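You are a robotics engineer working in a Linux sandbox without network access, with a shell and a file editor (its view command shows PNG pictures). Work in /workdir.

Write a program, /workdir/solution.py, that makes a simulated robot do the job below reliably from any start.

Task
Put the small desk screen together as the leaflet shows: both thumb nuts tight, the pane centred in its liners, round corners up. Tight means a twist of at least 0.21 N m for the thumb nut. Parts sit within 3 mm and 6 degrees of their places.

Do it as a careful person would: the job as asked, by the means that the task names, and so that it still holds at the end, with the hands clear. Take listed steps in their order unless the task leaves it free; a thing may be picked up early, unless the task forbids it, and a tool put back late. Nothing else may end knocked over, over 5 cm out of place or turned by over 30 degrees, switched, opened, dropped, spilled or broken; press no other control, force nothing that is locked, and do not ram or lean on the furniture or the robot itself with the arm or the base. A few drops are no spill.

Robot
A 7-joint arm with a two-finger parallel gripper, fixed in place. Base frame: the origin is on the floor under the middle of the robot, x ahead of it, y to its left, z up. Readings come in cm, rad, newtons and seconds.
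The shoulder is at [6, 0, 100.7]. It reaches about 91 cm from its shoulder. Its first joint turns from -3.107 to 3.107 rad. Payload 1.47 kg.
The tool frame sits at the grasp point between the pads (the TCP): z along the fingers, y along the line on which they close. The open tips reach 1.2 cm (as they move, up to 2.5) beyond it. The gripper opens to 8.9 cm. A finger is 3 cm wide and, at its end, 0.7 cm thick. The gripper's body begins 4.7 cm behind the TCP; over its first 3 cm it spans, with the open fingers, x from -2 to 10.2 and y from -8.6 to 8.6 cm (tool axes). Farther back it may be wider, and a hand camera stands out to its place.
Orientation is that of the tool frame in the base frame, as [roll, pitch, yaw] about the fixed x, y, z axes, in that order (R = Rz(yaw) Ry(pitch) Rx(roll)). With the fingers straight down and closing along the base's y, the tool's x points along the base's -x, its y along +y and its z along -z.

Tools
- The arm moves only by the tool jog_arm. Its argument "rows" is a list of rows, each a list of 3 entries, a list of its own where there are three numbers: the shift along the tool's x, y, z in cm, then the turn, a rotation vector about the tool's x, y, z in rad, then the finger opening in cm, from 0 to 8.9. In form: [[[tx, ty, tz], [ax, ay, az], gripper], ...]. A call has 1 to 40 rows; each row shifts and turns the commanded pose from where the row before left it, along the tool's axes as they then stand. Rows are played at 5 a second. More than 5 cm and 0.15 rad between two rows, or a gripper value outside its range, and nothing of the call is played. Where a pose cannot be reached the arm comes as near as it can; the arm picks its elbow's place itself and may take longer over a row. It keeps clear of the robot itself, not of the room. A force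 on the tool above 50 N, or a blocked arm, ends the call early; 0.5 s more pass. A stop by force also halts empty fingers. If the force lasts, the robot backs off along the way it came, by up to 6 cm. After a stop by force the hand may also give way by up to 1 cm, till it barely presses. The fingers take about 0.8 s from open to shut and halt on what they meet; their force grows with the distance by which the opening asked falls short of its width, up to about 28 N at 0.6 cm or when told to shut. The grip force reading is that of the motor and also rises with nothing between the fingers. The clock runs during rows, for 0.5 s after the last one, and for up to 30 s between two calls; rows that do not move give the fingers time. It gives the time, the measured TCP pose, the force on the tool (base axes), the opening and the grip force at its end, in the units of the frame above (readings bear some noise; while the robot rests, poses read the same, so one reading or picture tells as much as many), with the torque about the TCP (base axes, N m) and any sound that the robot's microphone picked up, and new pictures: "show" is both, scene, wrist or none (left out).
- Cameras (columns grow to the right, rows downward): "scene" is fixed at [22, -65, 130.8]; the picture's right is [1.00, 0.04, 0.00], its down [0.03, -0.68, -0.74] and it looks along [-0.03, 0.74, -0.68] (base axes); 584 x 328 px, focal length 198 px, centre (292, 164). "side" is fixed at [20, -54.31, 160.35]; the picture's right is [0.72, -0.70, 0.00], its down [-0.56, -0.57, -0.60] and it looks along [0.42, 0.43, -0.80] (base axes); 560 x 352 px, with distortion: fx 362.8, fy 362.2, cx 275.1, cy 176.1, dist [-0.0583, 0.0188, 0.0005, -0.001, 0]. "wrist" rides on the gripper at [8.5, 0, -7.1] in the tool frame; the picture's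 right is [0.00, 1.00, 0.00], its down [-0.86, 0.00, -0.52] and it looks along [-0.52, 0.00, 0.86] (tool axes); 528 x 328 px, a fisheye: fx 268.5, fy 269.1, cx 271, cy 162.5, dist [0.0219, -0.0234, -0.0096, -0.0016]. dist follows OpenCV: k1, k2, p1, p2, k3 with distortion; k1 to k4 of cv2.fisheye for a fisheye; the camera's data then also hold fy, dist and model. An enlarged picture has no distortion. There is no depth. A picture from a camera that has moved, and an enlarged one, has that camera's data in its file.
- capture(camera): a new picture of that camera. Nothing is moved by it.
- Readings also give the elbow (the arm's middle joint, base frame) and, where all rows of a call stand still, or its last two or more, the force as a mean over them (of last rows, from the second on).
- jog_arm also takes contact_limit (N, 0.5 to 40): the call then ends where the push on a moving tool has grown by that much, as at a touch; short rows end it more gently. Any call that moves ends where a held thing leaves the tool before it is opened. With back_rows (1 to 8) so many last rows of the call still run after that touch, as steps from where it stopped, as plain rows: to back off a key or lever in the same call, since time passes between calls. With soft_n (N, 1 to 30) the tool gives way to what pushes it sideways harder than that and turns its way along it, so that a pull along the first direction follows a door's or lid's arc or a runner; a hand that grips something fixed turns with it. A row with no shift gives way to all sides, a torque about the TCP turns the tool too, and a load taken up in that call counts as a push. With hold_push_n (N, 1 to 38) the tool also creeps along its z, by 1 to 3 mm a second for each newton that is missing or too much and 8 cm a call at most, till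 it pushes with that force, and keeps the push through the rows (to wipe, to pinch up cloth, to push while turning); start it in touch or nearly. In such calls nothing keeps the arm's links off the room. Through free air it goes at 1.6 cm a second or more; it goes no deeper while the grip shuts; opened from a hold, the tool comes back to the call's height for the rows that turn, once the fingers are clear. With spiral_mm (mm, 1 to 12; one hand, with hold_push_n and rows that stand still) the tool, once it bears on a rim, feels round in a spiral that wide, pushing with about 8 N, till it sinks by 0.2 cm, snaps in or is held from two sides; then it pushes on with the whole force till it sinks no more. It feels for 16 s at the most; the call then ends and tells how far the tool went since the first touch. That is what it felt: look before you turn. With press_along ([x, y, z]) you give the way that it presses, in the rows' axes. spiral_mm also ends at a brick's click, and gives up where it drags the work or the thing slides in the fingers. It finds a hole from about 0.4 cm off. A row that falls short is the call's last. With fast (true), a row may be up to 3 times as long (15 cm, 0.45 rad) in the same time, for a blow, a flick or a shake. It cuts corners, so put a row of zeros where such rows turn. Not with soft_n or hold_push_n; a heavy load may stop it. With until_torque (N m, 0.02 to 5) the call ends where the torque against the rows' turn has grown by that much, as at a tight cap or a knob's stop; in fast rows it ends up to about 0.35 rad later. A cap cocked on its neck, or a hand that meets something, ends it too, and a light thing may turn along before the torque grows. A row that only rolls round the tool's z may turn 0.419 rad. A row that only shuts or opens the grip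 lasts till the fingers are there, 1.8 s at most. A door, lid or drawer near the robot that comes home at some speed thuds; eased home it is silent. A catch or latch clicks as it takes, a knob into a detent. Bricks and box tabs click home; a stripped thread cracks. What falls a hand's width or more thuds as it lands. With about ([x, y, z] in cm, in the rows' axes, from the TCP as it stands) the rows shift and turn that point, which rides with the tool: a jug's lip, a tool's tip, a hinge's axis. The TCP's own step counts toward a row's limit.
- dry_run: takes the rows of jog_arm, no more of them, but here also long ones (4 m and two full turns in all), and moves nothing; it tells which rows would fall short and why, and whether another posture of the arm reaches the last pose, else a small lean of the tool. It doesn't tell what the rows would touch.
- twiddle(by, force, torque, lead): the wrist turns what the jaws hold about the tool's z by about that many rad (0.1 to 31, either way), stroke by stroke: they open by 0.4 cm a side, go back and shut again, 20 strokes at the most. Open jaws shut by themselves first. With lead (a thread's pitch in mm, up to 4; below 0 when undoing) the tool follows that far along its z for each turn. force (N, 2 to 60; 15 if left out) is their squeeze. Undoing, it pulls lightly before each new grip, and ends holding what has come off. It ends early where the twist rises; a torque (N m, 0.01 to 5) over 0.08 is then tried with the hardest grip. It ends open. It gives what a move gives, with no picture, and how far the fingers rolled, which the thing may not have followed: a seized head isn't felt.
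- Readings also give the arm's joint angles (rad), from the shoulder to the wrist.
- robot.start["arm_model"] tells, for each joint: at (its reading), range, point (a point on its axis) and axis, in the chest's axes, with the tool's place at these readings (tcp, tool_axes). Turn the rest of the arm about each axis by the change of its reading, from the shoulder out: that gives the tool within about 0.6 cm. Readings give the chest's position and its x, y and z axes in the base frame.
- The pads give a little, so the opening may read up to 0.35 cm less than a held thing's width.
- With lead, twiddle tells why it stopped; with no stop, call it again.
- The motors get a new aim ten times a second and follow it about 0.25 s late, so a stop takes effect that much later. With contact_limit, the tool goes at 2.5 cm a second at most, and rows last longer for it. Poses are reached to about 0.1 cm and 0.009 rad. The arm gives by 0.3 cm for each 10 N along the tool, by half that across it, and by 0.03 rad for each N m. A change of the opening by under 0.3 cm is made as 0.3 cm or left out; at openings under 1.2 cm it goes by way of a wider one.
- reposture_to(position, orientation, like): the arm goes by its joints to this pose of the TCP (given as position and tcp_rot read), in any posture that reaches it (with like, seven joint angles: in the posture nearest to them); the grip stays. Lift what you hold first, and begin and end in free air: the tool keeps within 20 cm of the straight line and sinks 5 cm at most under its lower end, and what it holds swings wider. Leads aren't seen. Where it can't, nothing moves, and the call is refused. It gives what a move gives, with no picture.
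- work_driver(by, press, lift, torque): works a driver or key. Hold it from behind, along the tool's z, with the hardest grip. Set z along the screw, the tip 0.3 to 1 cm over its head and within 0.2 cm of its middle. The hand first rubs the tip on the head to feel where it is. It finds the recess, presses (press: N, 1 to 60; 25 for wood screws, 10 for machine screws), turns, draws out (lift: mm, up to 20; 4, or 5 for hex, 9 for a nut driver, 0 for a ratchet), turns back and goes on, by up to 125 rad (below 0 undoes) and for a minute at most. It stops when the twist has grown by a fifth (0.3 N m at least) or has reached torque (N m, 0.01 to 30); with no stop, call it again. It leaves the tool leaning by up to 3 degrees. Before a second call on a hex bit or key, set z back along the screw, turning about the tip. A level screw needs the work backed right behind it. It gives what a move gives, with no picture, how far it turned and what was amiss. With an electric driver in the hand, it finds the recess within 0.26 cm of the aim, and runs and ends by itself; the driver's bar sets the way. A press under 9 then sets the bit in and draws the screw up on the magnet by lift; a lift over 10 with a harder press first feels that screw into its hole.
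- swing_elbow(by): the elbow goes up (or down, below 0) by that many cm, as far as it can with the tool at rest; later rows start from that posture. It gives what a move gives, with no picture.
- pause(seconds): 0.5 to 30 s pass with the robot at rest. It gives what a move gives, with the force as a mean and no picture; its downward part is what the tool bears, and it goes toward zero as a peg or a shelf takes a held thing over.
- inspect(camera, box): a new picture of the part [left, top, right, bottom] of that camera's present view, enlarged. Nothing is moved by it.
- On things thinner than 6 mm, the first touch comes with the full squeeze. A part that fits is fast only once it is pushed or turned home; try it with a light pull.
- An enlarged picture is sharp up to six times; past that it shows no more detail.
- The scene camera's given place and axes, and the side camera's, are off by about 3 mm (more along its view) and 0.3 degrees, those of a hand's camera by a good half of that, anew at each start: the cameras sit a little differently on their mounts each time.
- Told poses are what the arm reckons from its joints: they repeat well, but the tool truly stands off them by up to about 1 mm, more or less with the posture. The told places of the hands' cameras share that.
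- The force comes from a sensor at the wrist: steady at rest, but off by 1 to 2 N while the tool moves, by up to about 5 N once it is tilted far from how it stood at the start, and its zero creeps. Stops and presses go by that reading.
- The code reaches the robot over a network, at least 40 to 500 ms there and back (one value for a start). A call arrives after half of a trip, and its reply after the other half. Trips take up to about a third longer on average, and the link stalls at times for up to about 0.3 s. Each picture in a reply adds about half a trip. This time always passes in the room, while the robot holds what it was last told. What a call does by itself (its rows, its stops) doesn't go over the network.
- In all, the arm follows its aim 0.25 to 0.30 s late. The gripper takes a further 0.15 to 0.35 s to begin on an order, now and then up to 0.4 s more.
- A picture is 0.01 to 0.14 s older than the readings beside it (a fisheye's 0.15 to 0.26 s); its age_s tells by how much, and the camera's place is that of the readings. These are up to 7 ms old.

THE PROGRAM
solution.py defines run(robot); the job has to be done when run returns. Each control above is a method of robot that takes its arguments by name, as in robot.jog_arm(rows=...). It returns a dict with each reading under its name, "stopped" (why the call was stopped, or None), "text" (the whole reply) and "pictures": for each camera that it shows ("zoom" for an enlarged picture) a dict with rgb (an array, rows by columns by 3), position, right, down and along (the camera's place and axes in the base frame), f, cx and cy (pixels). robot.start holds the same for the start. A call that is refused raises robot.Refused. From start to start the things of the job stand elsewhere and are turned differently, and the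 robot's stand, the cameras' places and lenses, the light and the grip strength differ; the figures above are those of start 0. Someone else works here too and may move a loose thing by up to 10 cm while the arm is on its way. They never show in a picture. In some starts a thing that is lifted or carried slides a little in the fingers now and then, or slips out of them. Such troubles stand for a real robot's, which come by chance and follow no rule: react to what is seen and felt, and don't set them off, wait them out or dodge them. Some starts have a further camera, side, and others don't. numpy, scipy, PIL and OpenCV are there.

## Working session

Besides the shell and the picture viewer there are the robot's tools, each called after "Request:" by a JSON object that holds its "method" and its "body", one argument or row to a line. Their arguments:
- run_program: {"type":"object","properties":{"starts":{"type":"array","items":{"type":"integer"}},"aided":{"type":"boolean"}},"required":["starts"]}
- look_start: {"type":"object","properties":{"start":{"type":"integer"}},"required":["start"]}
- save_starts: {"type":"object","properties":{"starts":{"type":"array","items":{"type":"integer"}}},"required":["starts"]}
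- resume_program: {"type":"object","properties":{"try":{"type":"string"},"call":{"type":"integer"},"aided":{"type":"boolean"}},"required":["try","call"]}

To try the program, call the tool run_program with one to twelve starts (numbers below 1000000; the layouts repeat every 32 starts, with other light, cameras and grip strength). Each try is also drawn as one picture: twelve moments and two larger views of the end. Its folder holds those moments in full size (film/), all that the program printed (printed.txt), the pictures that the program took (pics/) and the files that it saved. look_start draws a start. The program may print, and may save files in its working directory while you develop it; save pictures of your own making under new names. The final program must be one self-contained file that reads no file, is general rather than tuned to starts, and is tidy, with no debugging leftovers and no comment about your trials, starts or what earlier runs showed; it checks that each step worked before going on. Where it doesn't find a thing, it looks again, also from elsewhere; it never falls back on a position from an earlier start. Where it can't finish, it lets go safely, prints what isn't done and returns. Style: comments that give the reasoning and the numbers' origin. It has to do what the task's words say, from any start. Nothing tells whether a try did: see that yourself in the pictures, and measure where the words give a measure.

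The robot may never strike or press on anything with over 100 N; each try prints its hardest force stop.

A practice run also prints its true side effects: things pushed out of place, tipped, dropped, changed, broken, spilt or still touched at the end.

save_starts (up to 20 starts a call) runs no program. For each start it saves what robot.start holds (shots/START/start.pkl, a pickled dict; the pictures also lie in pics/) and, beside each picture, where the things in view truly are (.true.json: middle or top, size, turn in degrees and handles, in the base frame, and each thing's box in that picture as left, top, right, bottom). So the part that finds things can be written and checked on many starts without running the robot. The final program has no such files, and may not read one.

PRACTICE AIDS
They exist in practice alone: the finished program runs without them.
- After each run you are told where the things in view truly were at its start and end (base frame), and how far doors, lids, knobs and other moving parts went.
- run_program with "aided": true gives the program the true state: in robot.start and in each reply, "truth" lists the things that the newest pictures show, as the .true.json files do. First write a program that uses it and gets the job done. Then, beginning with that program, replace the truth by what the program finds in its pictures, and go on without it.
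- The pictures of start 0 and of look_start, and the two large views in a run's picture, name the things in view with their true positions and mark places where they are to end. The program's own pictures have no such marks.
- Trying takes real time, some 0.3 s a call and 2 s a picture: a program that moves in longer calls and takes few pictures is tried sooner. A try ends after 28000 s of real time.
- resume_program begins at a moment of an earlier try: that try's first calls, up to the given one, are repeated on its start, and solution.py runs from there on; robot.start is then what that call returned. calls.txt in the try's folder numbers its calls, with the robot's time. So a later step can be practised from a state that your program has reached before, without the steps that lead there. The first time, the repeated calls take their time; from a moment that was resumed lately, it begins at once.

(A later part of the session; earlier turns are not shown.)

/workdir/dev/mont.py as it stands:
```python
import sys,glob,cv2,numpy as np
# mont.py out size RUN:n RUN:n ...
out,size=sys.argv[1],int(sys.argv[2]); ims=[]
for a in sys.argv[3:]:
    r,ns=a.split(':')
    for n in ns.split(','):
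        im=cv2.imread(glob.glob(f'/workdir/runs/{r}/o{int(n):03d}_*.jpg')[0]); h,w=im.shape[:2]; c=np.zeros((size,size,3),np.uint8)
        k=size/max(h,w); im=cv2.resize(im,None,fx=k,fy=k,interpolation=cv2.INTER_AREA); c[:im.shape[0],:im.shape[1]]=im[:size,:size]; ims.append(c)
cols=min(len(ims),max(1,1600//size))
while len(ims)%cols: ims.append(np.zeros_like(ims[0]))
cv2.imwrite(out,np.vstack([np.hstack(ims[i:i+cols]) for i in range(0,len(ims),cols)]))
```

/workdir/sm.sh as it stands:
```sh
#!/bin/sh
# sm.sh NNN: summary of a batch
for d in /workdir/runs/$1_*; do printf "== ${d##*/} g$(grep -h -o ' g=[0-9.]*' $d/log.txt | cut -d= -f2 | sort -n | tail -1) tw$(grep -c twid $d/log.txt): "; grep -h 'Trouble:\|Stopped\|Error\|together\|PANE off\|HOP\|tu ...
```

```bash
cd /workdir && ./sm.sh 030; grep -v '^t: ' runs/030_start85/log.txt | cut -c1-230 | head -70
```

```text
== 030_start102 g21.6 tw46: 0.1 0.0 [Trouble: the part slipped out of the fingers.] [ turn up [51.54, 3.61, 77.54]] [Trouble: a move was stopped] [ turn up [43.97, -2.54, 76.47]] 0.1 0.9 0.9 0.2 -0.2 2.6 2.9 -0.1 0.1 [ PANE off [0.11, 0.16, 0.23]] [The screen is put together.] 
== 030_start103 g28.7 tw46: 0.1 0.4 0.0 [Trouble: the part slipped out of the fingers.] -0.0 -0.6 -0.1 0.0 [ PANE off [0.08, -0.12, 0.07]] [The screen is put together.] 
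== 030_start106 g28.8 tw46: 0.2 0.1 -0.0 0.1 -0.2 -0.3 0.1 [ PANE off [0.08, 0.3, 0.07]] [The screen is put together.] 
== 030_start107 g28.4 tw46: [Trouble: the clamp is not where it was seen.] [Trouble: the part slipped out of the fingers.] 2.5 0.3 0.4 -0.1 -0.1 -0.1 -0.1 0.0 [ PANE off [-0.05, -0.1, 0.08]] [The screen is put together.] 
== 030_start78 g22.5 tw46: [Trouble: the clamp is not where it was seen.] 0.1 0.1 0.7 0.7 0.1 0.0 -0.1 -0.2 0.1 [ PANE off [0.07, -0.03, 0.07]] [The screen is put together.] 
== 030_start82 g26.4 tw46: 0.1 0.1 0.5 -0.1 -0.1 -0.1 -0.2 0.0 [ PANE off [-0.19, -0.08, 0.07]] [ PANE off [0.02, 0.12, 0.28]] [ PANE off [0.01, 0.1, 0.28]] [ PANE off [0.02, 0.1, 0.27]] [The screen is put together.] 
== 030_start85 g27.9 tw0: [Trouble: the part slipped out of the fingers.] [Trouble: the fallen clamp cannot be turned up.] [Trouble: the fallen clamp cannot be turned up.] [Trouble: the fallen clamp cannot be turned up.] [Trouble: the fallen clamp cannot be turned up.] [Trouble: the fallen clamp cannot be turned up.] [Trouble: the fallen clamp cannot be turned up.] [Trouble: the fallen clamp cannot be turned up.] [Trouble: the fallen clamp cannot be turned up.] [Trouble: the fallen clamp cannot be turned up.] [Stopped: the fallen clamp cannot be turned up. Not done: clamp 1, clamp 2, thumb nut 1, thumb nut 2, liner 1, ] 
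== 030_start86 g28.7 tw46: 0.1 0.1 [Trouble: the thumb nut is not where it was seen.] -0.0 0.0 -0.4 -0.4 0.4 [ PANE off [0.05, 0.02, 0.1]] [The screen is put together.] 
== 030_start89 g28.3 tw46: [Trouble: the clamp is not where it was seen.] 0.1 0.0 -0.1 -0.0 -0.1 -0.1 -0.0 [ PANE off [0.03, -0.01, 0.07]] [The screen is put together.] 
== 030_start93 g28.4 tw46: 0.1 0.1 0.1 0.0 -0.1 -0.2 0.1 [ PANE off [0.06, 0.0, 0.07]] [The screen is put together.] 
== 030_start94 g28.6 tw46: 0.3 [Trouble: the clamp is not where it was seen.] 0.2 0.0 -0.0 -0.3 -0.1 0.0 [ PANE off [0.01, -0.01, 0.08]] [The screen is put together.] 
== 030_start95 g28.2 tw46: 2.4 0.1 0.1 0.1 0.0 -0.3 -0.1 0.1 [ PANE off [-0.07, -0.05, 0.1]] [The screen is put together.] 
CAL [0.1, 0.08, -0.18] yaw 0.0 lean 0.1 0.98
FIT 0 foot plate foot plate [65.61, -3.99, 75.09] yaw -86.1 lean 0.0 share 0.96
FIT 1 foot plate foot plate [65.54, -4.03, 75.26] yaw -86.0 lean 0.1 share 0.97
FIT 2 tray tray [66.58, 30.79, 74.7] yaw 92.0 lean 0.0 share 0.98
FIT 3 tray tray [66.34, 30.78, 74.19] yaw 92.0 lean 0.0 share 0.98
FIT 4 pane pane [67.2, -33.92, 76.16] yaw 11.4 lean 0.1 share 0.79
FIT 5 pane pane [67.16, -33.83, 76.14] yaw 11.4 lean 0.1 share 1.00
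FIT 6 clamp clamp [66.7, 27.49, 75.35] yaw -93.0 lean 0.1 share 0.93
FIT 6 clamp clamp [66.41, 35.9, 75.39] yaw -82.3 lean 0.0 share 0.92
FIT 7 thumb nut thumb nut [59.94, 27.76, 75.34] yaw 0.0 lean 0.0 share 0.96
FIT 7 thumb nut thumb nut [60.13, 22.57, 75.37] yaw -1.4 lean 0.0 share 0.93
FIT 8 liner liner [59.57, 38.27, 75.35] yaw 104.5 lean 0.1 share 0.87
FIT 8 liner liner [59.72, 33.27, 75.28] yaw 72.2 lean 0.0 share 0.84
  #15 jog_ n=4 {'contact_limit': 8} t=57.2 p=[72.28, 27.17, 84.72] F=[-0.3, 0.2, 0.1] T=[-0.03, -0.05, 0.0] w=4.49 g=0.1 q3,7=0.4,-0.0,-2.7 
FIT 9 clamp clamp [66.65, 27.47, 75.44] yaw -93.1 lean 0.1 share 0.86
  #18 jog_ n=13 {'contact_limit': 6} t=63.3 p=[72.22, 27.18, 78.85] F=[0.2, 0.4, 0.1] T=[-0.05, 0.02, 0.01] w=4.49 g=0.1 q3,7=0.4,-0.0,-2.7 
  #20 jog_ n=3 {'contact_limit': 12} t=67.1 p=[72.22, 27.12, 79.85] F=[0.1, 0.0, -1.6] T=[0.0, 0.01, 0.0] w=3.31 g=27.9 q3,7=0.4,-0.0,-2.7 
   carry at 2
  #22 jog_ n=8  t=70.8 p=[68.6, 15.43, 84.6] F=[-0.1, -0.2, -0.1] T=[0.04, -0.02, 0.01] w=0.0 g=22.4 q3,7=0.2,-0.0,-2.9 ['stopped in row 5: the held thing left the tool; the commanded pose is now the measured one']
Trouble: the part slipped out of the fingers.
FIT 10 foot plate foot plate [65.55, -4.07, 75.25] yaw -86.1 lean 0.2 share 0.98
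FIT 11 tray tray [66.33, 30.45, 74.93] yaw 92.0 lean 0.0 share 0.95
FIT 12 clamp clamp [66.41, 35.9, 75.41] yaw -82.3 lean 0.0 share 0.92
FIT 12 clamp clamp [77.94, 37.5, 75.31] yaw 97.8 lean 0.1 share 0.70
FIT 13 thumb nut thumb nut [59.92, 27.76, 75.37] yaw 0.0 lean 0.0 share 0.95
FIT 13 thumb nut thumb nut [60.1, 22.57, 75.38] yaw 2.3 lean 0.0 share 0.93
FIT 14 liner liner [59.55, 38.28, 75.34] yaw 104.3 lean 0.1 share 0.89
FIT 14 liner liner [59.72, 33.25, 75.33] yaw 72.1 lean 0.0 share 0.88
FIT 15 examine clamp [66.11, 22.82, 77.06] yaw -92.1 lean 83.4 share 0.85
FIT 16 examine clamp [66.11, 22.82, 77.06] yaw -92.1 lean 83.4 share 0.85
Trouble: the fallen clamp cannot be turned up.
FIT 17 foot plate foot plate [65.52, -4.03, 75.25] yaw -86.1 lean 0.2 share 0.97
FIT 18 tray tray [66.24, 30.4, 74.61] yaw 92.0 lean 0.1 share 0.95
FIT 19 clamp clamp [66.47, 35.85, 75.39] yaw -82.3 lean 0.0 share 0.91
FIT 19 clamp clamp [78.02, 37.5, 75.23] yaw 98.1 lean 0.1 share 0.69
FIT 20 thumb nut thumb nut [59.97, 27.71, 75.34] yaw 0.0 lean 0.0 share 0.94
FIT 20 thumb nut thumb nut [60.16, 22.52, 75.36] yaw -7.2 lean 0.0 share 0.91
FIT 21 liner liner [59.62, 38.23, 75.33] yaw 104.3 lean 0.1 share 0.86
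FIT 21 liner liner [59.78, 33.21, 75.31] yaw 71.9 lean 0.0 share 0.85
FIT 22 examine clamp [66.07, 22.86, 76.97] yaw -90.7 lean 84.4 share 0.88
FIT 23 examine clamp [66.07, 22.86, 76.97] yaw -90.7 lean 84.4 share 0.88
Trouble: the fallen clamp cannot be turned up.
FIT 24 foot plate foot plate [65.51, -4.01, 75.27] yaw -86.0 lean 0.2 share 0.97
FIT 25 tray tray [66.26, 30.34, 74.59] yaw 92.0 lean 0.1 share 0.95
FIT 26 clamp clamp [66.42, 35.87, 75.41] yaw -82.2 lean 0.0 share 0.93
FIT 26 clamp clamp [77.96, 37.57, 75.23] yaw 98.4 lean 0.1 share 0.70
FIT 27 thumb nut thumb nut [59.95, 27.73, 75.35] yaw 0.0 lean 0.0 share 0.92
FIT 27 thumb nut thumb nut [60.14, 22.53, 75.38] yaw -2.4 lean 0.0 share 0.91
FIT 28 liner liner [59.57, 38.24, 75.33] yaw 104.4 lean 0.1 share 0.89
FIT 28 liner liner [59.73, 33.22, 75.31] yaw 72.1 lean 0.0 share 0.83
FIT 29 examine clamp [66.05, 22.85, 77.09] yaw -90.6 lean 84.7 share 0.89
FIT 30 examine clamp [66.05, 22.85, 77.09] yaw -90.6 lean 84.7 share 0.89
Trouble: the fallen clamp cannot be turned up.
FIT 31 foot plate foot plate [65.51, -4.11, 75.17] yaw -86.1 lean 0.3 share 0.96
FIT 32 tray tray [66.34, 30.5, 74.93] yaw 92.0 lean 0.0 share 0.96
FIT 33 clamp clamp [66.43, 35.91, 75.41] yaw -82.3 lean 0.0 share 0.91
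FIT 33 clamp clamp [77.98, 37.56, 75.24] yaw 98.1 lean 0.1 share 0.69
FIT 34 thumb nut thumb nut [59.93, 27.76, 75.31] yaw 0.0 lean 0.0 share 0.92
FIT 34 thumb nut thumb nut [60.12, 22.57, 75.37] yaw 7.4 lean 0.0 share 0.92
FIT 35 liner liner [59.56, 38.29, 75.3] yaw 104.2 lean 0.1 share 0.90
FIT 35 liner liner [59.73, 33.26, 75.29] yaw 72.0 lean 0.0 share 0.86
FIT 36 examine clamp [66.07, 22.75, 77.03] yaw -91.4 lean 81.0 share 0.96
FIT 37 examine clamp [66.07, 22.75, 77.03] yaw -91.4 lean 81.0 share 0.96
Trouble: the fallen clamp cannot be turned up.
FIT 38 foot plate foot plate [65.5, -4.09, 75.19] yaw -86.1 lean 0.3 share 0.97
FIT 39 tray tray [66.23, 30.38, 74.55] yaw 92.1 lean 0.1 share 0.95
FIT 40 clamp clamp [66.42, 35.88, 75.37] yaw -82.2 lean 0.0 share 0.91
FIT 40 clamp clamp [77.97, 37.55, 75.21] yaw 98.2 lean 0.1 share 0.69
FIT 41 thumb nut thumb nut [59.93, 27.72, 75.3] yaw 0.0 lean 0.0 share 0.94
FIT 41 thumb nut thumb nut [60.13, 22.53, 75.36] yaw -2.0 lean 0.0 share 0.94
```

View /workdir/runs/030_start85/film.png

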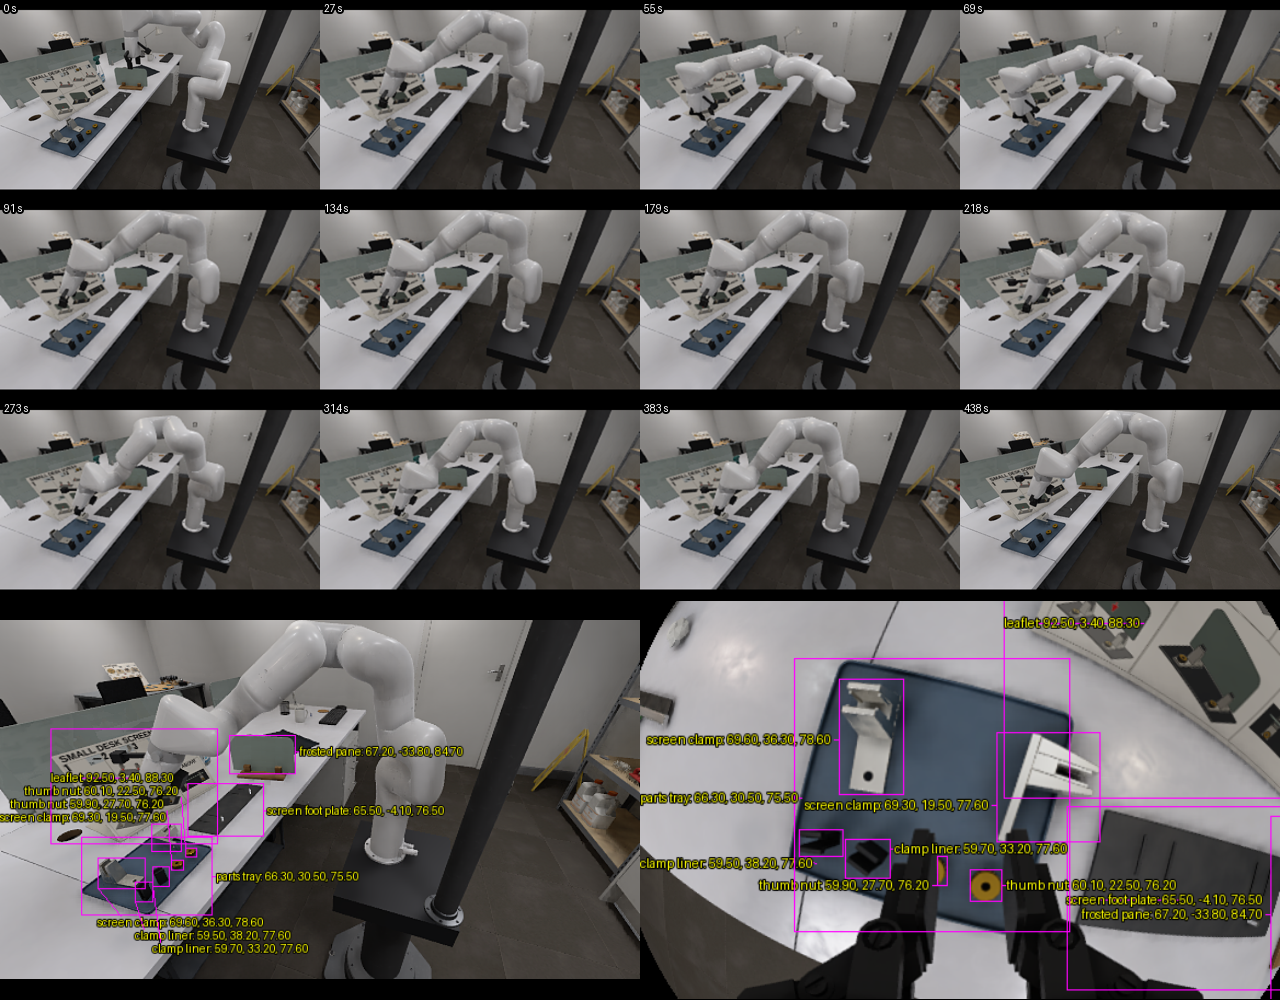

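```bash
cd /workdir && cat dev/t_turn.py; cat dev/drop.py; grep -n -A14 'slipped' runs/030_start102/log.txt | grep -v '^[0-9]*.t: ' | cut -c1-250 | head -5;  sed -n '/slipped/,/HOP/p' runs/030_start102/log.txt | grep -v '^t: ' | grep -v 'FIT.*\(tray\|foot\|liner\)' | cut -c1-260 | head -60
```

```text
import sys,time; sys.path.insert(0,'/workdir/dev')
from reach import *
rng=np.random.default_rng(int(sys.argv[1]))
for s in range(int(sys.argv[1]),32,4):
    j=job(s); T=truth(s); sc=j.scene; tr=([v for k,v in T.items() if 'tray' in k] or [dict(centre=sc.plate[:3,3]+(0,35,0),yaw=0)])[0]
    sc.tray=flat(*tr['centre'][:2],75.4,np.radians(tr['yaw'])); sc.backdrop=sc.plate[0,3]+14
    for shape,k in ((NUT,1),(NUT,2)):
        f=rng.uniform(0,1); p=(1-f)*sc.tray[:3,3]+f*sc.plate[:3,3]+np.r_[rng.uniform(-8,3),0,0]; p[2]=75.4
        if PLATE.distance(carry(inv(sc.plate),p[None]))[0]<0: p[2]=75.8
        th=Thing(shape,flat(*p,rng.uniform(0,6.28))@RESTS[shape][k][0]); t=time.time()
        try:
            G,goal=j.hand.plan_turn(th); a,b=th.pose@G,goal@G
            rad=lambda tool: tool[:2,2]@(np.cos(j.arm.bearing(tool)),np.sin(j.arm.bearing(tool)))
            print(s,shape.name[-5:],k,'w %.1f'%pinch(shape,G),'leans %.0f %.0f radial %.1f %.1f'%(180-np.degrees(lean(a)),180-np.degrees(lean(b)),rad(a),rad(b)),'room %.1f %.1f'%(sc.room(a,pinch(shape,G)+1.4),sc.room(b,4)),'->lean %.0f'%np.degrees(lean(goal)),goal[:3,3],'t %.0f'%(time.time()-t))
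        except Trouble as e: print(s,shape.name,k,e,p,'t %.0f'%(time.time()-t))
TMAX=1000
TABLE={(42, 20, 104): ('liner', 1), (44, 1, 107): ('liner', 2), (43, -16, 105): ('liner', 3), (46, 27, 102): ('liner', 4), (39, 19, 109): ('liner', 5), (44, 14, 99): ('liner', 6), (48, -22, 100): ('nut', 1), (41, 17, 101): ('nut', 2), (44, -13, 105): ('nut', 3), (40, -30, 99): ('clamp', 1), (46, 10, 103): ('clamp', 2), (28, 40, 100): ('clamp', 3)}

def dev_extra(job,steps):
    p=np.array(job.robot.start['position']); kind,seed=TABLE[min(TABLE,key=lambda k:norm(p-k))]
    rng=np.random.default_rng(seed); arm,scene,hand=job.arm,job.scene,job.hand; count=[0]
    def drop(*a,**k):
        count[0]+=1; log('FETCHED',count[0],'t',arm.reply['t'])
        shape=scene.load.shape
        if count[0]>3:
            hand.set_down(hand.source); raise RuntimeError('done')
        while True:
            f=rng.uniform(0.1,0.9); spot=(1-f)*scene.tray[:3,3]+f*scene.plate[:3,3]+np.r_[rng.uniform(-8,0),0,0]
            tool=grasp(spot+6*UP,arm.bearing(pose(spot))+rng.uniform(-1,1),3,0)
            amount={'liner':0.7,'nut':1.1,'clamp':0.9}[kind]
            tool=tool@pose(turn=[(0,amount,0),(amount,0,0),(-amount,0,0)][rng.integers(3)])
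            low=min(lowest(*part) for part in scene.hand(tool,6)[:3]); tool=raised(tool,DESK+3.5-low)
            if arm.reaches(tool,8) and scene.room(tool,6)>0.3 and scene.in_front(tool): break
        scene.travel(tool); arm.grip(6); log('DROPPED at',ps(tool@inv(hand.hold)))
        raise Trouble('forced drop')
    hand.two_views=drop
    return [steps[{'clamp':0,'nut':2,'liner':4}[kind]]]
74:Trouble: the part slipped out of the fingers.
76-FIT 28 foot plate foot plate [58.49, -17.58, 75.22] yaw -85.9 lean 0.5 share 0.94
77-FIT 29 tray tray [55.33, 14.28, 73.66] yaw 92.2 lean 0.2 share 0.98
78-FIT 30 thumb nut thumb nut [49.08, 11.75, 75.41] yaw 0.0 lean 0.0 share 0.91
79-FIT 30 thumb nut thumb nut [48.37, 17.56, 75.34] yaw 0.0 lean 0.0 share 0.57
Trouble: the part slipped out of the fingers.
FIT 30 thumb nut thumb nut [49.08, 11.75, 75.41] yaw 0.0 lean 0.0 share 0.91
FIT 30 thumb nut thumb nut [48.37, 17.56, 75.34] yaw 0.0 lean 0.0 share 0.57
FIT 32 examine thumb nut [51.64, 3.6, 77.51] yaw 12.6 lean 156.8 share 0.63
FIT 33 examine thumb nut [51.64, 3.6, 77.51] yaw 12.6 lean 156.8 share 0.63
FIT 34 hunt thumb nut [51.56, 3.15, 75.75] yaw -0.0 lean 2.6 share 0.49
FIT 34 hunt thumb nut [51.57, 4.29, 75.19] yaw 0.0 lean 2.6 share 0.40
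FIT 35 hunt thumb nut [51.52, 3.66, 77.23] yaw -14.6 lean 170.2 share 0.75
FIT 35 hunt thumb nut [51.7, 2.85, 76.46] yaw -161.5 lean 88.0 share 0.56
FIT 36 examine thumb nut [51.54, 3.61, 77.54] yaw 0.1 lean 157.5 share 0.97
FIT 37 examine thumb nut [51.54, 3.61, 77.54] yaw 0.1 lean 157.5 share 0.97
   turn up [51.54, 3.61, 77.54] yaw 0.1 lean 157.5 tool [51.59, 3.11, 79.05] yaw -83.7 lean 146.8 -> [43.91, -3.65, 77.47] yaw 90.0 lean 145.7
  #105 jog_ n=8 {'contact_limit': 8} t=256.5 p=[51.56, 3.07, 84.06] F=[-0.2, -0.2, 1.0] T=[-0.05, -0.03, -0.03] w=4.23 g=0.1 q3,7=1.7,-1.7,-1.3 
  #107 jog_ n=12 {'contact_limit': 6} t=260.6 p=[51.6, 3.08, 79.03] F=[-0.4, 0.0, 1.0] T=[-0.08, -0.04, -0.04] w=4.23 g=0.1 q3,7=1.8,-1.8,-1.3 
  #109 jog_ n=9 {'contact_limit': 12} t=265.1 p=[51.56, 3.04, 82.61] F=[-0.6, -0.1, -0.2] T=[-0.01, -0.07, -0.06] w=2.81 g=21.1 q3,7=1.7,-1.7,-1.3 
   carry at 2
  #112 jog_ n=3 {'contact_limit': 8} t=275.9 p=[43.91, -3.67, 79.62] F=[-0.1, -0.6, 0.6] T=[-0.04, -0.01, -0.02] w=2.81 g=20.2 q3,7=1.7,-2.1,1.0 
  #113 jog_ n=21 {'contact_limit': 4} t=279.3 p=[43.94, -3.66, 77.92] F=[-0.6, -0.2, 1.1] T=[-0.1, -0.03, -0.04] w=2.81 g=20.9 q3,7=1.7,-2.1,1.0 ["stopped in row 14: the force on the tool changed by as much as was asked; the commanded pose now lies on the row'
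  #118 repo n=0  t=289.1 p=[41.53, -3.35, 111.93] F=[0.1, -0.1, 0.1] T=[0.01, 0.01, -0.01] w=1.52 g=0.0 q3,7=-0.1,-0.0,-0.0 
FIT 38 examine thumb nut [45.39, -1.27, 76.72] yaw -94.4 lean 89.7 share 0.48
FIT 39 examine thumb nut [45.39, -1.27, 76.72] yaw -94.4 lean 89.7 share 0.48
FIT 40 hunt thumb nut [43.92, -1.17, 75.23] yaw 0.0 lean 3.5 share 0.52
FIT 40 hunt thumb nut [43.53, -2.13, 75.22] yaw -0.0 lean 2.7 share 0.44
FIT 41 hunt thumb nut [44.05, -1.21, 76.98] yaw -177.5 lean 175.0 share 0.64
FIT 41 hunt thumb nut [42.86, -1.01, 76.19] yaw 77.6 lean 93.0 share 0.62
FIT 42 hunt thumb nut [44.04, -1.48, 75.53] yaw -5.0 lean 6.5 share 0.48
FIT 42 hunt thumb nut [44.92, -1.07, 75.41] yaw 6.5 lean 2.8 share 0.23
FIT 43 hunt thumb nut [43.99, -2.34, 76.57] yaw -173.2 lean 90.4 share 0.89
FIT 43 hunt thumb nut [43.29, -0.21, 77.11] yaw 36.6 lean 83.4 share 0.66
FIT 44 hunt thumb nut [44.37, -1.73, 75.06] yaw -2.6 lean 3.8 share 0.67
FIT 44 hunt thumb nut [44.41, -2.93, 75.59] yaw 0.2 lean 2.1 share 0.40
FIT 45 hunt thumb nut [44.06, -2.33, 76.31] yaw -177.1 lean 88.8 share 0.95
FIT 45 hunt thumb nut [44.64, -2.39, 76.99] yaw -62.3 lean 81.1 share 0.67
FIT 46 hunt thumb nut [74.89, -13.83, 75.44] yaw 0.5 lean 0.5 share 0.14
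FIT 46 hunt thumb nut [75.46, -3.98, 75.47] yaw -0.0 lean 1.5 share 0.13
FIT 47 hunt thumb nut [75.53, -13.84, 76.85] yaw -40.7 lean 89.8 share 0.33
FIT 47 hunt thumb nut [75.44, -3.86, 77.05] yaw 178.2 lean 179.6 share 0.14
FIT 48 hunt thumb nut [52.16, 10.66, 75.41] yaw 0.0 lean 1.9 share 0.06
FIT 49 hunt thumb nut [52.43, 10.72, 76.89] yaw -112.8 lean 94.7 share 0.24
FIT 49 hunt thumb nut [51.72, 9.33, 77.01] yaw -131.4 lean 91.5 share 0.10
FIT 50 hunt thumb nut [37.2, -34.69, 75.42] yaw 0.0 lean 0.0 share 0.00
FIT 50 hunt thumb nut [39.0, -34.69, 75.42] yaw 0.0 lean 0.0 share 0.00
FIT 51 hunt thumb nut [37.29, -33.9, 76.83] yaw -6.6 lean 90.0 share 0.00
FIT 51 hunt thumb nut [39.09, -33.9, 76.83] yaw -6.6 lean 90.0 share 0.00
FIT 52 hunt thumb nut [55.62, 5.57, 75.42] yaw 0.0 lean 0.0 share 0.00
FIT 52 hunt thumb nut [57.42, 5.57, 75.42] yaw 0.0 lean 0.0 share 0.00
FIT 53 hunt thumb nut [55.71, 6.36, 76.83] yaw -6.6 lean 90.0 share 0.00
FIT 53 hunt thumb nut [57.51, 6.36, 76.83] yaw -6.6 lean 90.0 share 0.00
FIT 54 hunt thumb nut [37.89, 17.88, 75.42] yaw 0.0 lean 0.0 share 0.00
FIT 54 hunt thumb nut [39.69, 17.88, 75.42] yaw 0.0 lean 0.0 share 0.00
FIT 55 hunt thumb nut [37.98, 18.68, 76.83] yaw -6.6 lean 90.0 share 0.00
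FIT 55 hunt thumb nut [39.78, 18.68, 76.83] yaw -6.6 lean 90.0 share 0.00
FIT 56 hunt thumb nut [57.31, -44.18, 75.28] yaw 2.4 lean 0.8 share 0.46
FIT 56 hunt thumb nut [42.88, -44.56, 75.76] yaw -0.3 lean 3.2 share 0.45
FIT 57 hunt thumb nut [43.25, -40.68, 76.97] yaw 178.3 lean 94.8 share 0.76
FIT 57 hunt thumb nut [42.33, -44.47, 76.57] yaw -176.9 lean 100.0 share 0.76
FIT 58 examine thumb nut [42.51, -43.85, 77.8] yaw 2.9 lean 88.4 share 0.47
FIT 59 examine thumb nut [42.51, -43.85, 77.8] yaw 2.9 lean 88.4 share 0.47
  #147 jog_ n=24 {'contact_limit': 8} t=371.9 p=[34.53, -45.5, 94.77] F=[-0.6, 0.1, 0.6] T=[0.01, -0.03, 0.01] w=1.52 g=0.1 q3,7=-0.8,-0.2,-0.3 ["stopped in row 14: the force on the tool changed by as much as was asked; the commanded pose now lies on the row's
Trouble: a move was stopped: stopped in row 14: the force on the tool changed by as much as was asked; the commanded pose now lies on the row's line, as far along as the tool got.
```

```bash
cd /workdir && cat dev/reach.py | head -40; python3 dev/mont.py a.png 400 030_start102:32,33,38,39,43,45 030_start85:15,16; sed -n '/FIT 59 exam/,/HOP/p' runs/030_start102/log.txt | grep -v '^t: ' | cut -c1-200 | head -40; grep -h 'FIT.* tray' runs/029*/log.txt runs/030*/log.txt | awk '{printf "%s ", $7}'
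```

```text
import sys,json,glob,pickle
sys.path.insert(0,'/workdir')
from lib import *
import lib
lib.log=lambda *a:None
np.set_printoptions(precision=2,suppress=True,linewidth=200)
def truth(s):
    T={}
    for f in glob.glob(f'/workdir/shots/{s}/**/*.true.json',recursive=True):
        d=json.load(open(f)); d=d if isinstance(d,list) else d.get('things',d)
        for t in d: T.setdefault(t['name'],t)
    return T
class R: pass
def job(s):
    r=R(); r.start=pickle.load(open(f'/workdir/shots/{s}/start.pkl','rb')); j=Job(r); T=truth(s)
    p,q=T['screen foot plate'],T['frosted pane']
    j.scene.plate=flat(*p['centre'][:2],75.2,np.radians(p['yaw'])); j.scene.pane=Thing(PANE,flat(*q['centre'][:2],76.2,np.radians(q['yaw'])))
    return j
if __name__=='__main__':
  for s in range(32):
    j=job(s);a=j.arm;T=j.scene.pane.pose
    rows=[(np.degrees(np.pi-lean(G)),a.spare(T@G),a.spare(raised(T@G,6)),a.spare(j.pane_home(G)@G),a.spare(raised(j.pane_home(G)@G,5))) for G in j.pane_grasps()]
    rows=np.array(rows); ok=rows[:,1:].min(1)>0.7
    best=rows[rows[:,1:].min(1).argmax()]
    print(s,'first',rows[ok][0] if ok.any() else None,'best',best, j.robot.start['position'],j.robot.start['joint angles'][:3])
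FIT 59 examine thumb nut [42.51, -43.85, 77.8] yaw 2.9 lean 88.4 share 0.47
  #147 jog_ n=24 {'contact_limit': 8} t=371.9 p=[34.53, -45.5, 94.77] F=[-0.6, 0.1, 0.6] T=[0.01, -0.03, 0.01] w=1.52 g=0.1 q3,7=-0.8,-0.2,-0.3 ["stopped in row 14: the force on the tool changed by as
Trouble: a move was stopped: stopped in row 14: the force on the tool changed by as much as was asked; the commanded pose now lies on the row's line, as far along as the tool got.
FIT 60 foot plate foot plate [58.54, -17.58, 75.23] yaw -85.8 lean 0.5 share 0.94
FIT 61 tray tray [55.41, 14.37, 74.56] yaw 92.2 lean 0.1 share 0.98
FIT 62 thumb nut thumb nut [49.1, 11.73, 75.3] yaw 0.0 lean 0.0 share 0.92
FIT 62 thumb nut thumb nut [49.13, 22.08, 75.38] yaw -3.8 lean 0.0 share 0.56
FIT 63 liner liner [48.7, 22.26, 75.28] yaw 104.3 lean 0.0 share 0.90
FIT 63 liner liner [48.87, 17.23, 75.24] yaw 72.2 lean 0.0 share 0.85
FIT 64 examine thumb nut [43.97, -2.54, 76.47] yaw 178.3 lean 89.8 share 0.76
FIT 65 examine thumb nut [43.97, -2.54, 76.47] yaw 178.3 lean 89.8 share 0.76
   turn up [43.97, -2.54, 76.47] yaw 178.3 lean 89.8 tool [43.88, -0.33, 78.23] yaw 94.3 lean 122.2 -> [43.98, -7.37, 77.24] yaw 90.0 lean 147.9
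  #161 jog_ n=9 {'contact_limit': 8} t=413.7 p=[43.89, -0.28, 83.28] F=[0.3, 0.6, 0.3] T=[0.0, 0.03, -0.04] w=4.21 g=0.0 q3,7=-1.3,1.8,1.7 
  #163 jog_ n=12 {'contact_limit': 6} t=417.9 p=[43.87, -0.27, 78.25] F=[0.3, 0.0, 0.3] T=[0.04, 0.03, -0.04] w=4.21 g=0.1 q3,7=-1.4,1.9,1.8 
  #165 jog_ n=9 {'contact_limit': 12} t=421.8 p=[43.92, -0.35, 81.78] F=[0.1, 0.1, -0.9] T=[-0.02, 0.02, -0.02] w=2.71 g=20.9 q3,7=-1.3,1.8,1.7 
   carry at 2
  #167 jog_ n=3 {'contact_limit': 8} t=426.9 p=[43.95, -7.33, 79.39] F=[0.0, 0.0, 0.1] T=[-0.07, 0.01, -0.01] w=2.71 g=20.9 q3,7=-2.6,2.1,0.4 
  #168 jog_ n=21 {'contact_limit': 4} t=429.9 p=[43.95, -7.32, 77.87] F=[-0.2, 0.3, 0.5] T=[-0.06, -0.03, -0.02] w=2.71 g=20.5 q3,7=-2.6,2.2,0.4 ["stopped in row 12: the force on the tool changed by a
  #173 repo n=0  t=440.0 p=[39.43, -6.48, 111.87] F=[-0.1, 0.2, 0.5] T=[-0.05, 0.0, 0.0] w=1.45 g=0.1 q3,7=-0.2,0.0,0.0 
FIT 66 examine thumb nut [44.03, -5.38, 75.03] yaw -3.4 lean 0.7 share 0.84
FIT 67 examine thumb nut [44.03, -5.38, 75.03] yaw -3.4 lean 0.7 share 0.84
  #179 jog_ n=13 {'contact_limit': 8} t=452.2 p=[44.08, -5.47, 81.38] F=[-0.1, 0.1, 0.4] T=[-0.03, -0.02, -0.01] w=3.96 g=0.1 q3,7=-0.2,0.0,-0.1 
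FIT 68 thumb nut thumb nut [44.04, -5.38, 75.03] yaw -3.4 lean 0.1 share 0.92
  #182 jog_ n=9 {'contact_limit': 6} t=455.9 p=[44.07, -5.46, 77.88] F=[-0.2, 0.4, 0.2] T=[-0.07, -0.02, -0.01] w=3.96 g=0.1 q3,7=-0.2,0.0,-0.1 
  #184 jog_ n=3 {'contact_limit': 12} t=458.6 p=[44.08, -5.46, 78.87] F=[0.1, -0.1, -0.4] T=[0.0, 0.02, -0.01] w=2.71 g=20.7 q3,7=-0.2,0.0,-0.1 
   carry at 2
FIT 69 at_clamp clamp [54.45, -7.9, 75.79] yaw -86.0 lean 0.5 share 0.85
FIT 70 at_clamp clamp [54.45, -7.9, 75.79] yaw -86.0 lean 0.5 share 0.85
   vs expected [0.04, 0.02, -0.11] yaw -0.2 lean 0.1
FIT 71 at_stud stud [54.42, -7.93, 75.8] yaw -86.0 lean 0.4 share 0.75
FIT 72 at_stud stud [54.42, -7.93, 75.8] yaw -86.0 lean 0.4 share 0.75
   vs expected [0.02, -0.03, 0.01] yaw -0.0 lean 0.1
FIT 73 held thumb nut [54.68, -10.89, 83.14] yaw -85.9 lean 0.1 share 0.96
   in hand change [ 0.01 -0.04  0.02] [-0.32 -0.27  0.  ]
  #192 jog_ n=10 {'contact_limit': 8} t=472.1 p=[54.39, -7.98, 81.65] F=[-0.1, 0.0, -0.3] T=[-0.01, 0.0, -0.02] w=2.71 g=20.2 q3,7=-0.0,-0.2,2.8 
   settle [-0.04  0.   -0.09] [0.23 0.09 0.02]
   settle [ 0.01 -0.07  0.01] [-0.16 -0.11  0.02]
   settle [-0.03  0.03  0.02] [-0.16 -0.11  0.02]
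  #197 jog_ n=12 {'contact_limit': 4} t=479.3 p=[54.32, -7.99, 80.27] F=[0.1, 0.2, 0.4] T=[-0.1, 0.03, 0.0] w=2.71 g=21.1 q3,7=-0.0,-0.2,2.8 ["stopped in row 9: the force on the tool changed by as muc
TOUCH left 0.07 [0.1 0.2 0.4]
74.63] 74.13] 74.08] 74.49] 73.69] 74.62] 73.73] 74.7] 74.6] 74.66] 74.16] 74.58] 74.71] 73.98] 74.69] 74.58] 74.78] 74.84] 74.49] 74.12] 74.68] 74.17] 74.7] 74.16] 74.51] 74.06] 74.78] 74.13] 73.66] 74.56] 74.57] 74.53] 74.5] 74.39] 74.71] 74.68] 74.85] 74.85] 74.07] 74.3] 74.41] 74.69] 74.6] 73.97] 74.7] 74.19] 74.93] 74.61] 74.59] 74.93] 74.55] 74.59] 74.61] 74.59] 74.98] 74.63] 74.54] 74.08] 74.73] 74.18] 74.98] 74.54] 74.54] 74.67] 74.16] 74.22] 74.7] 73.96] 
```

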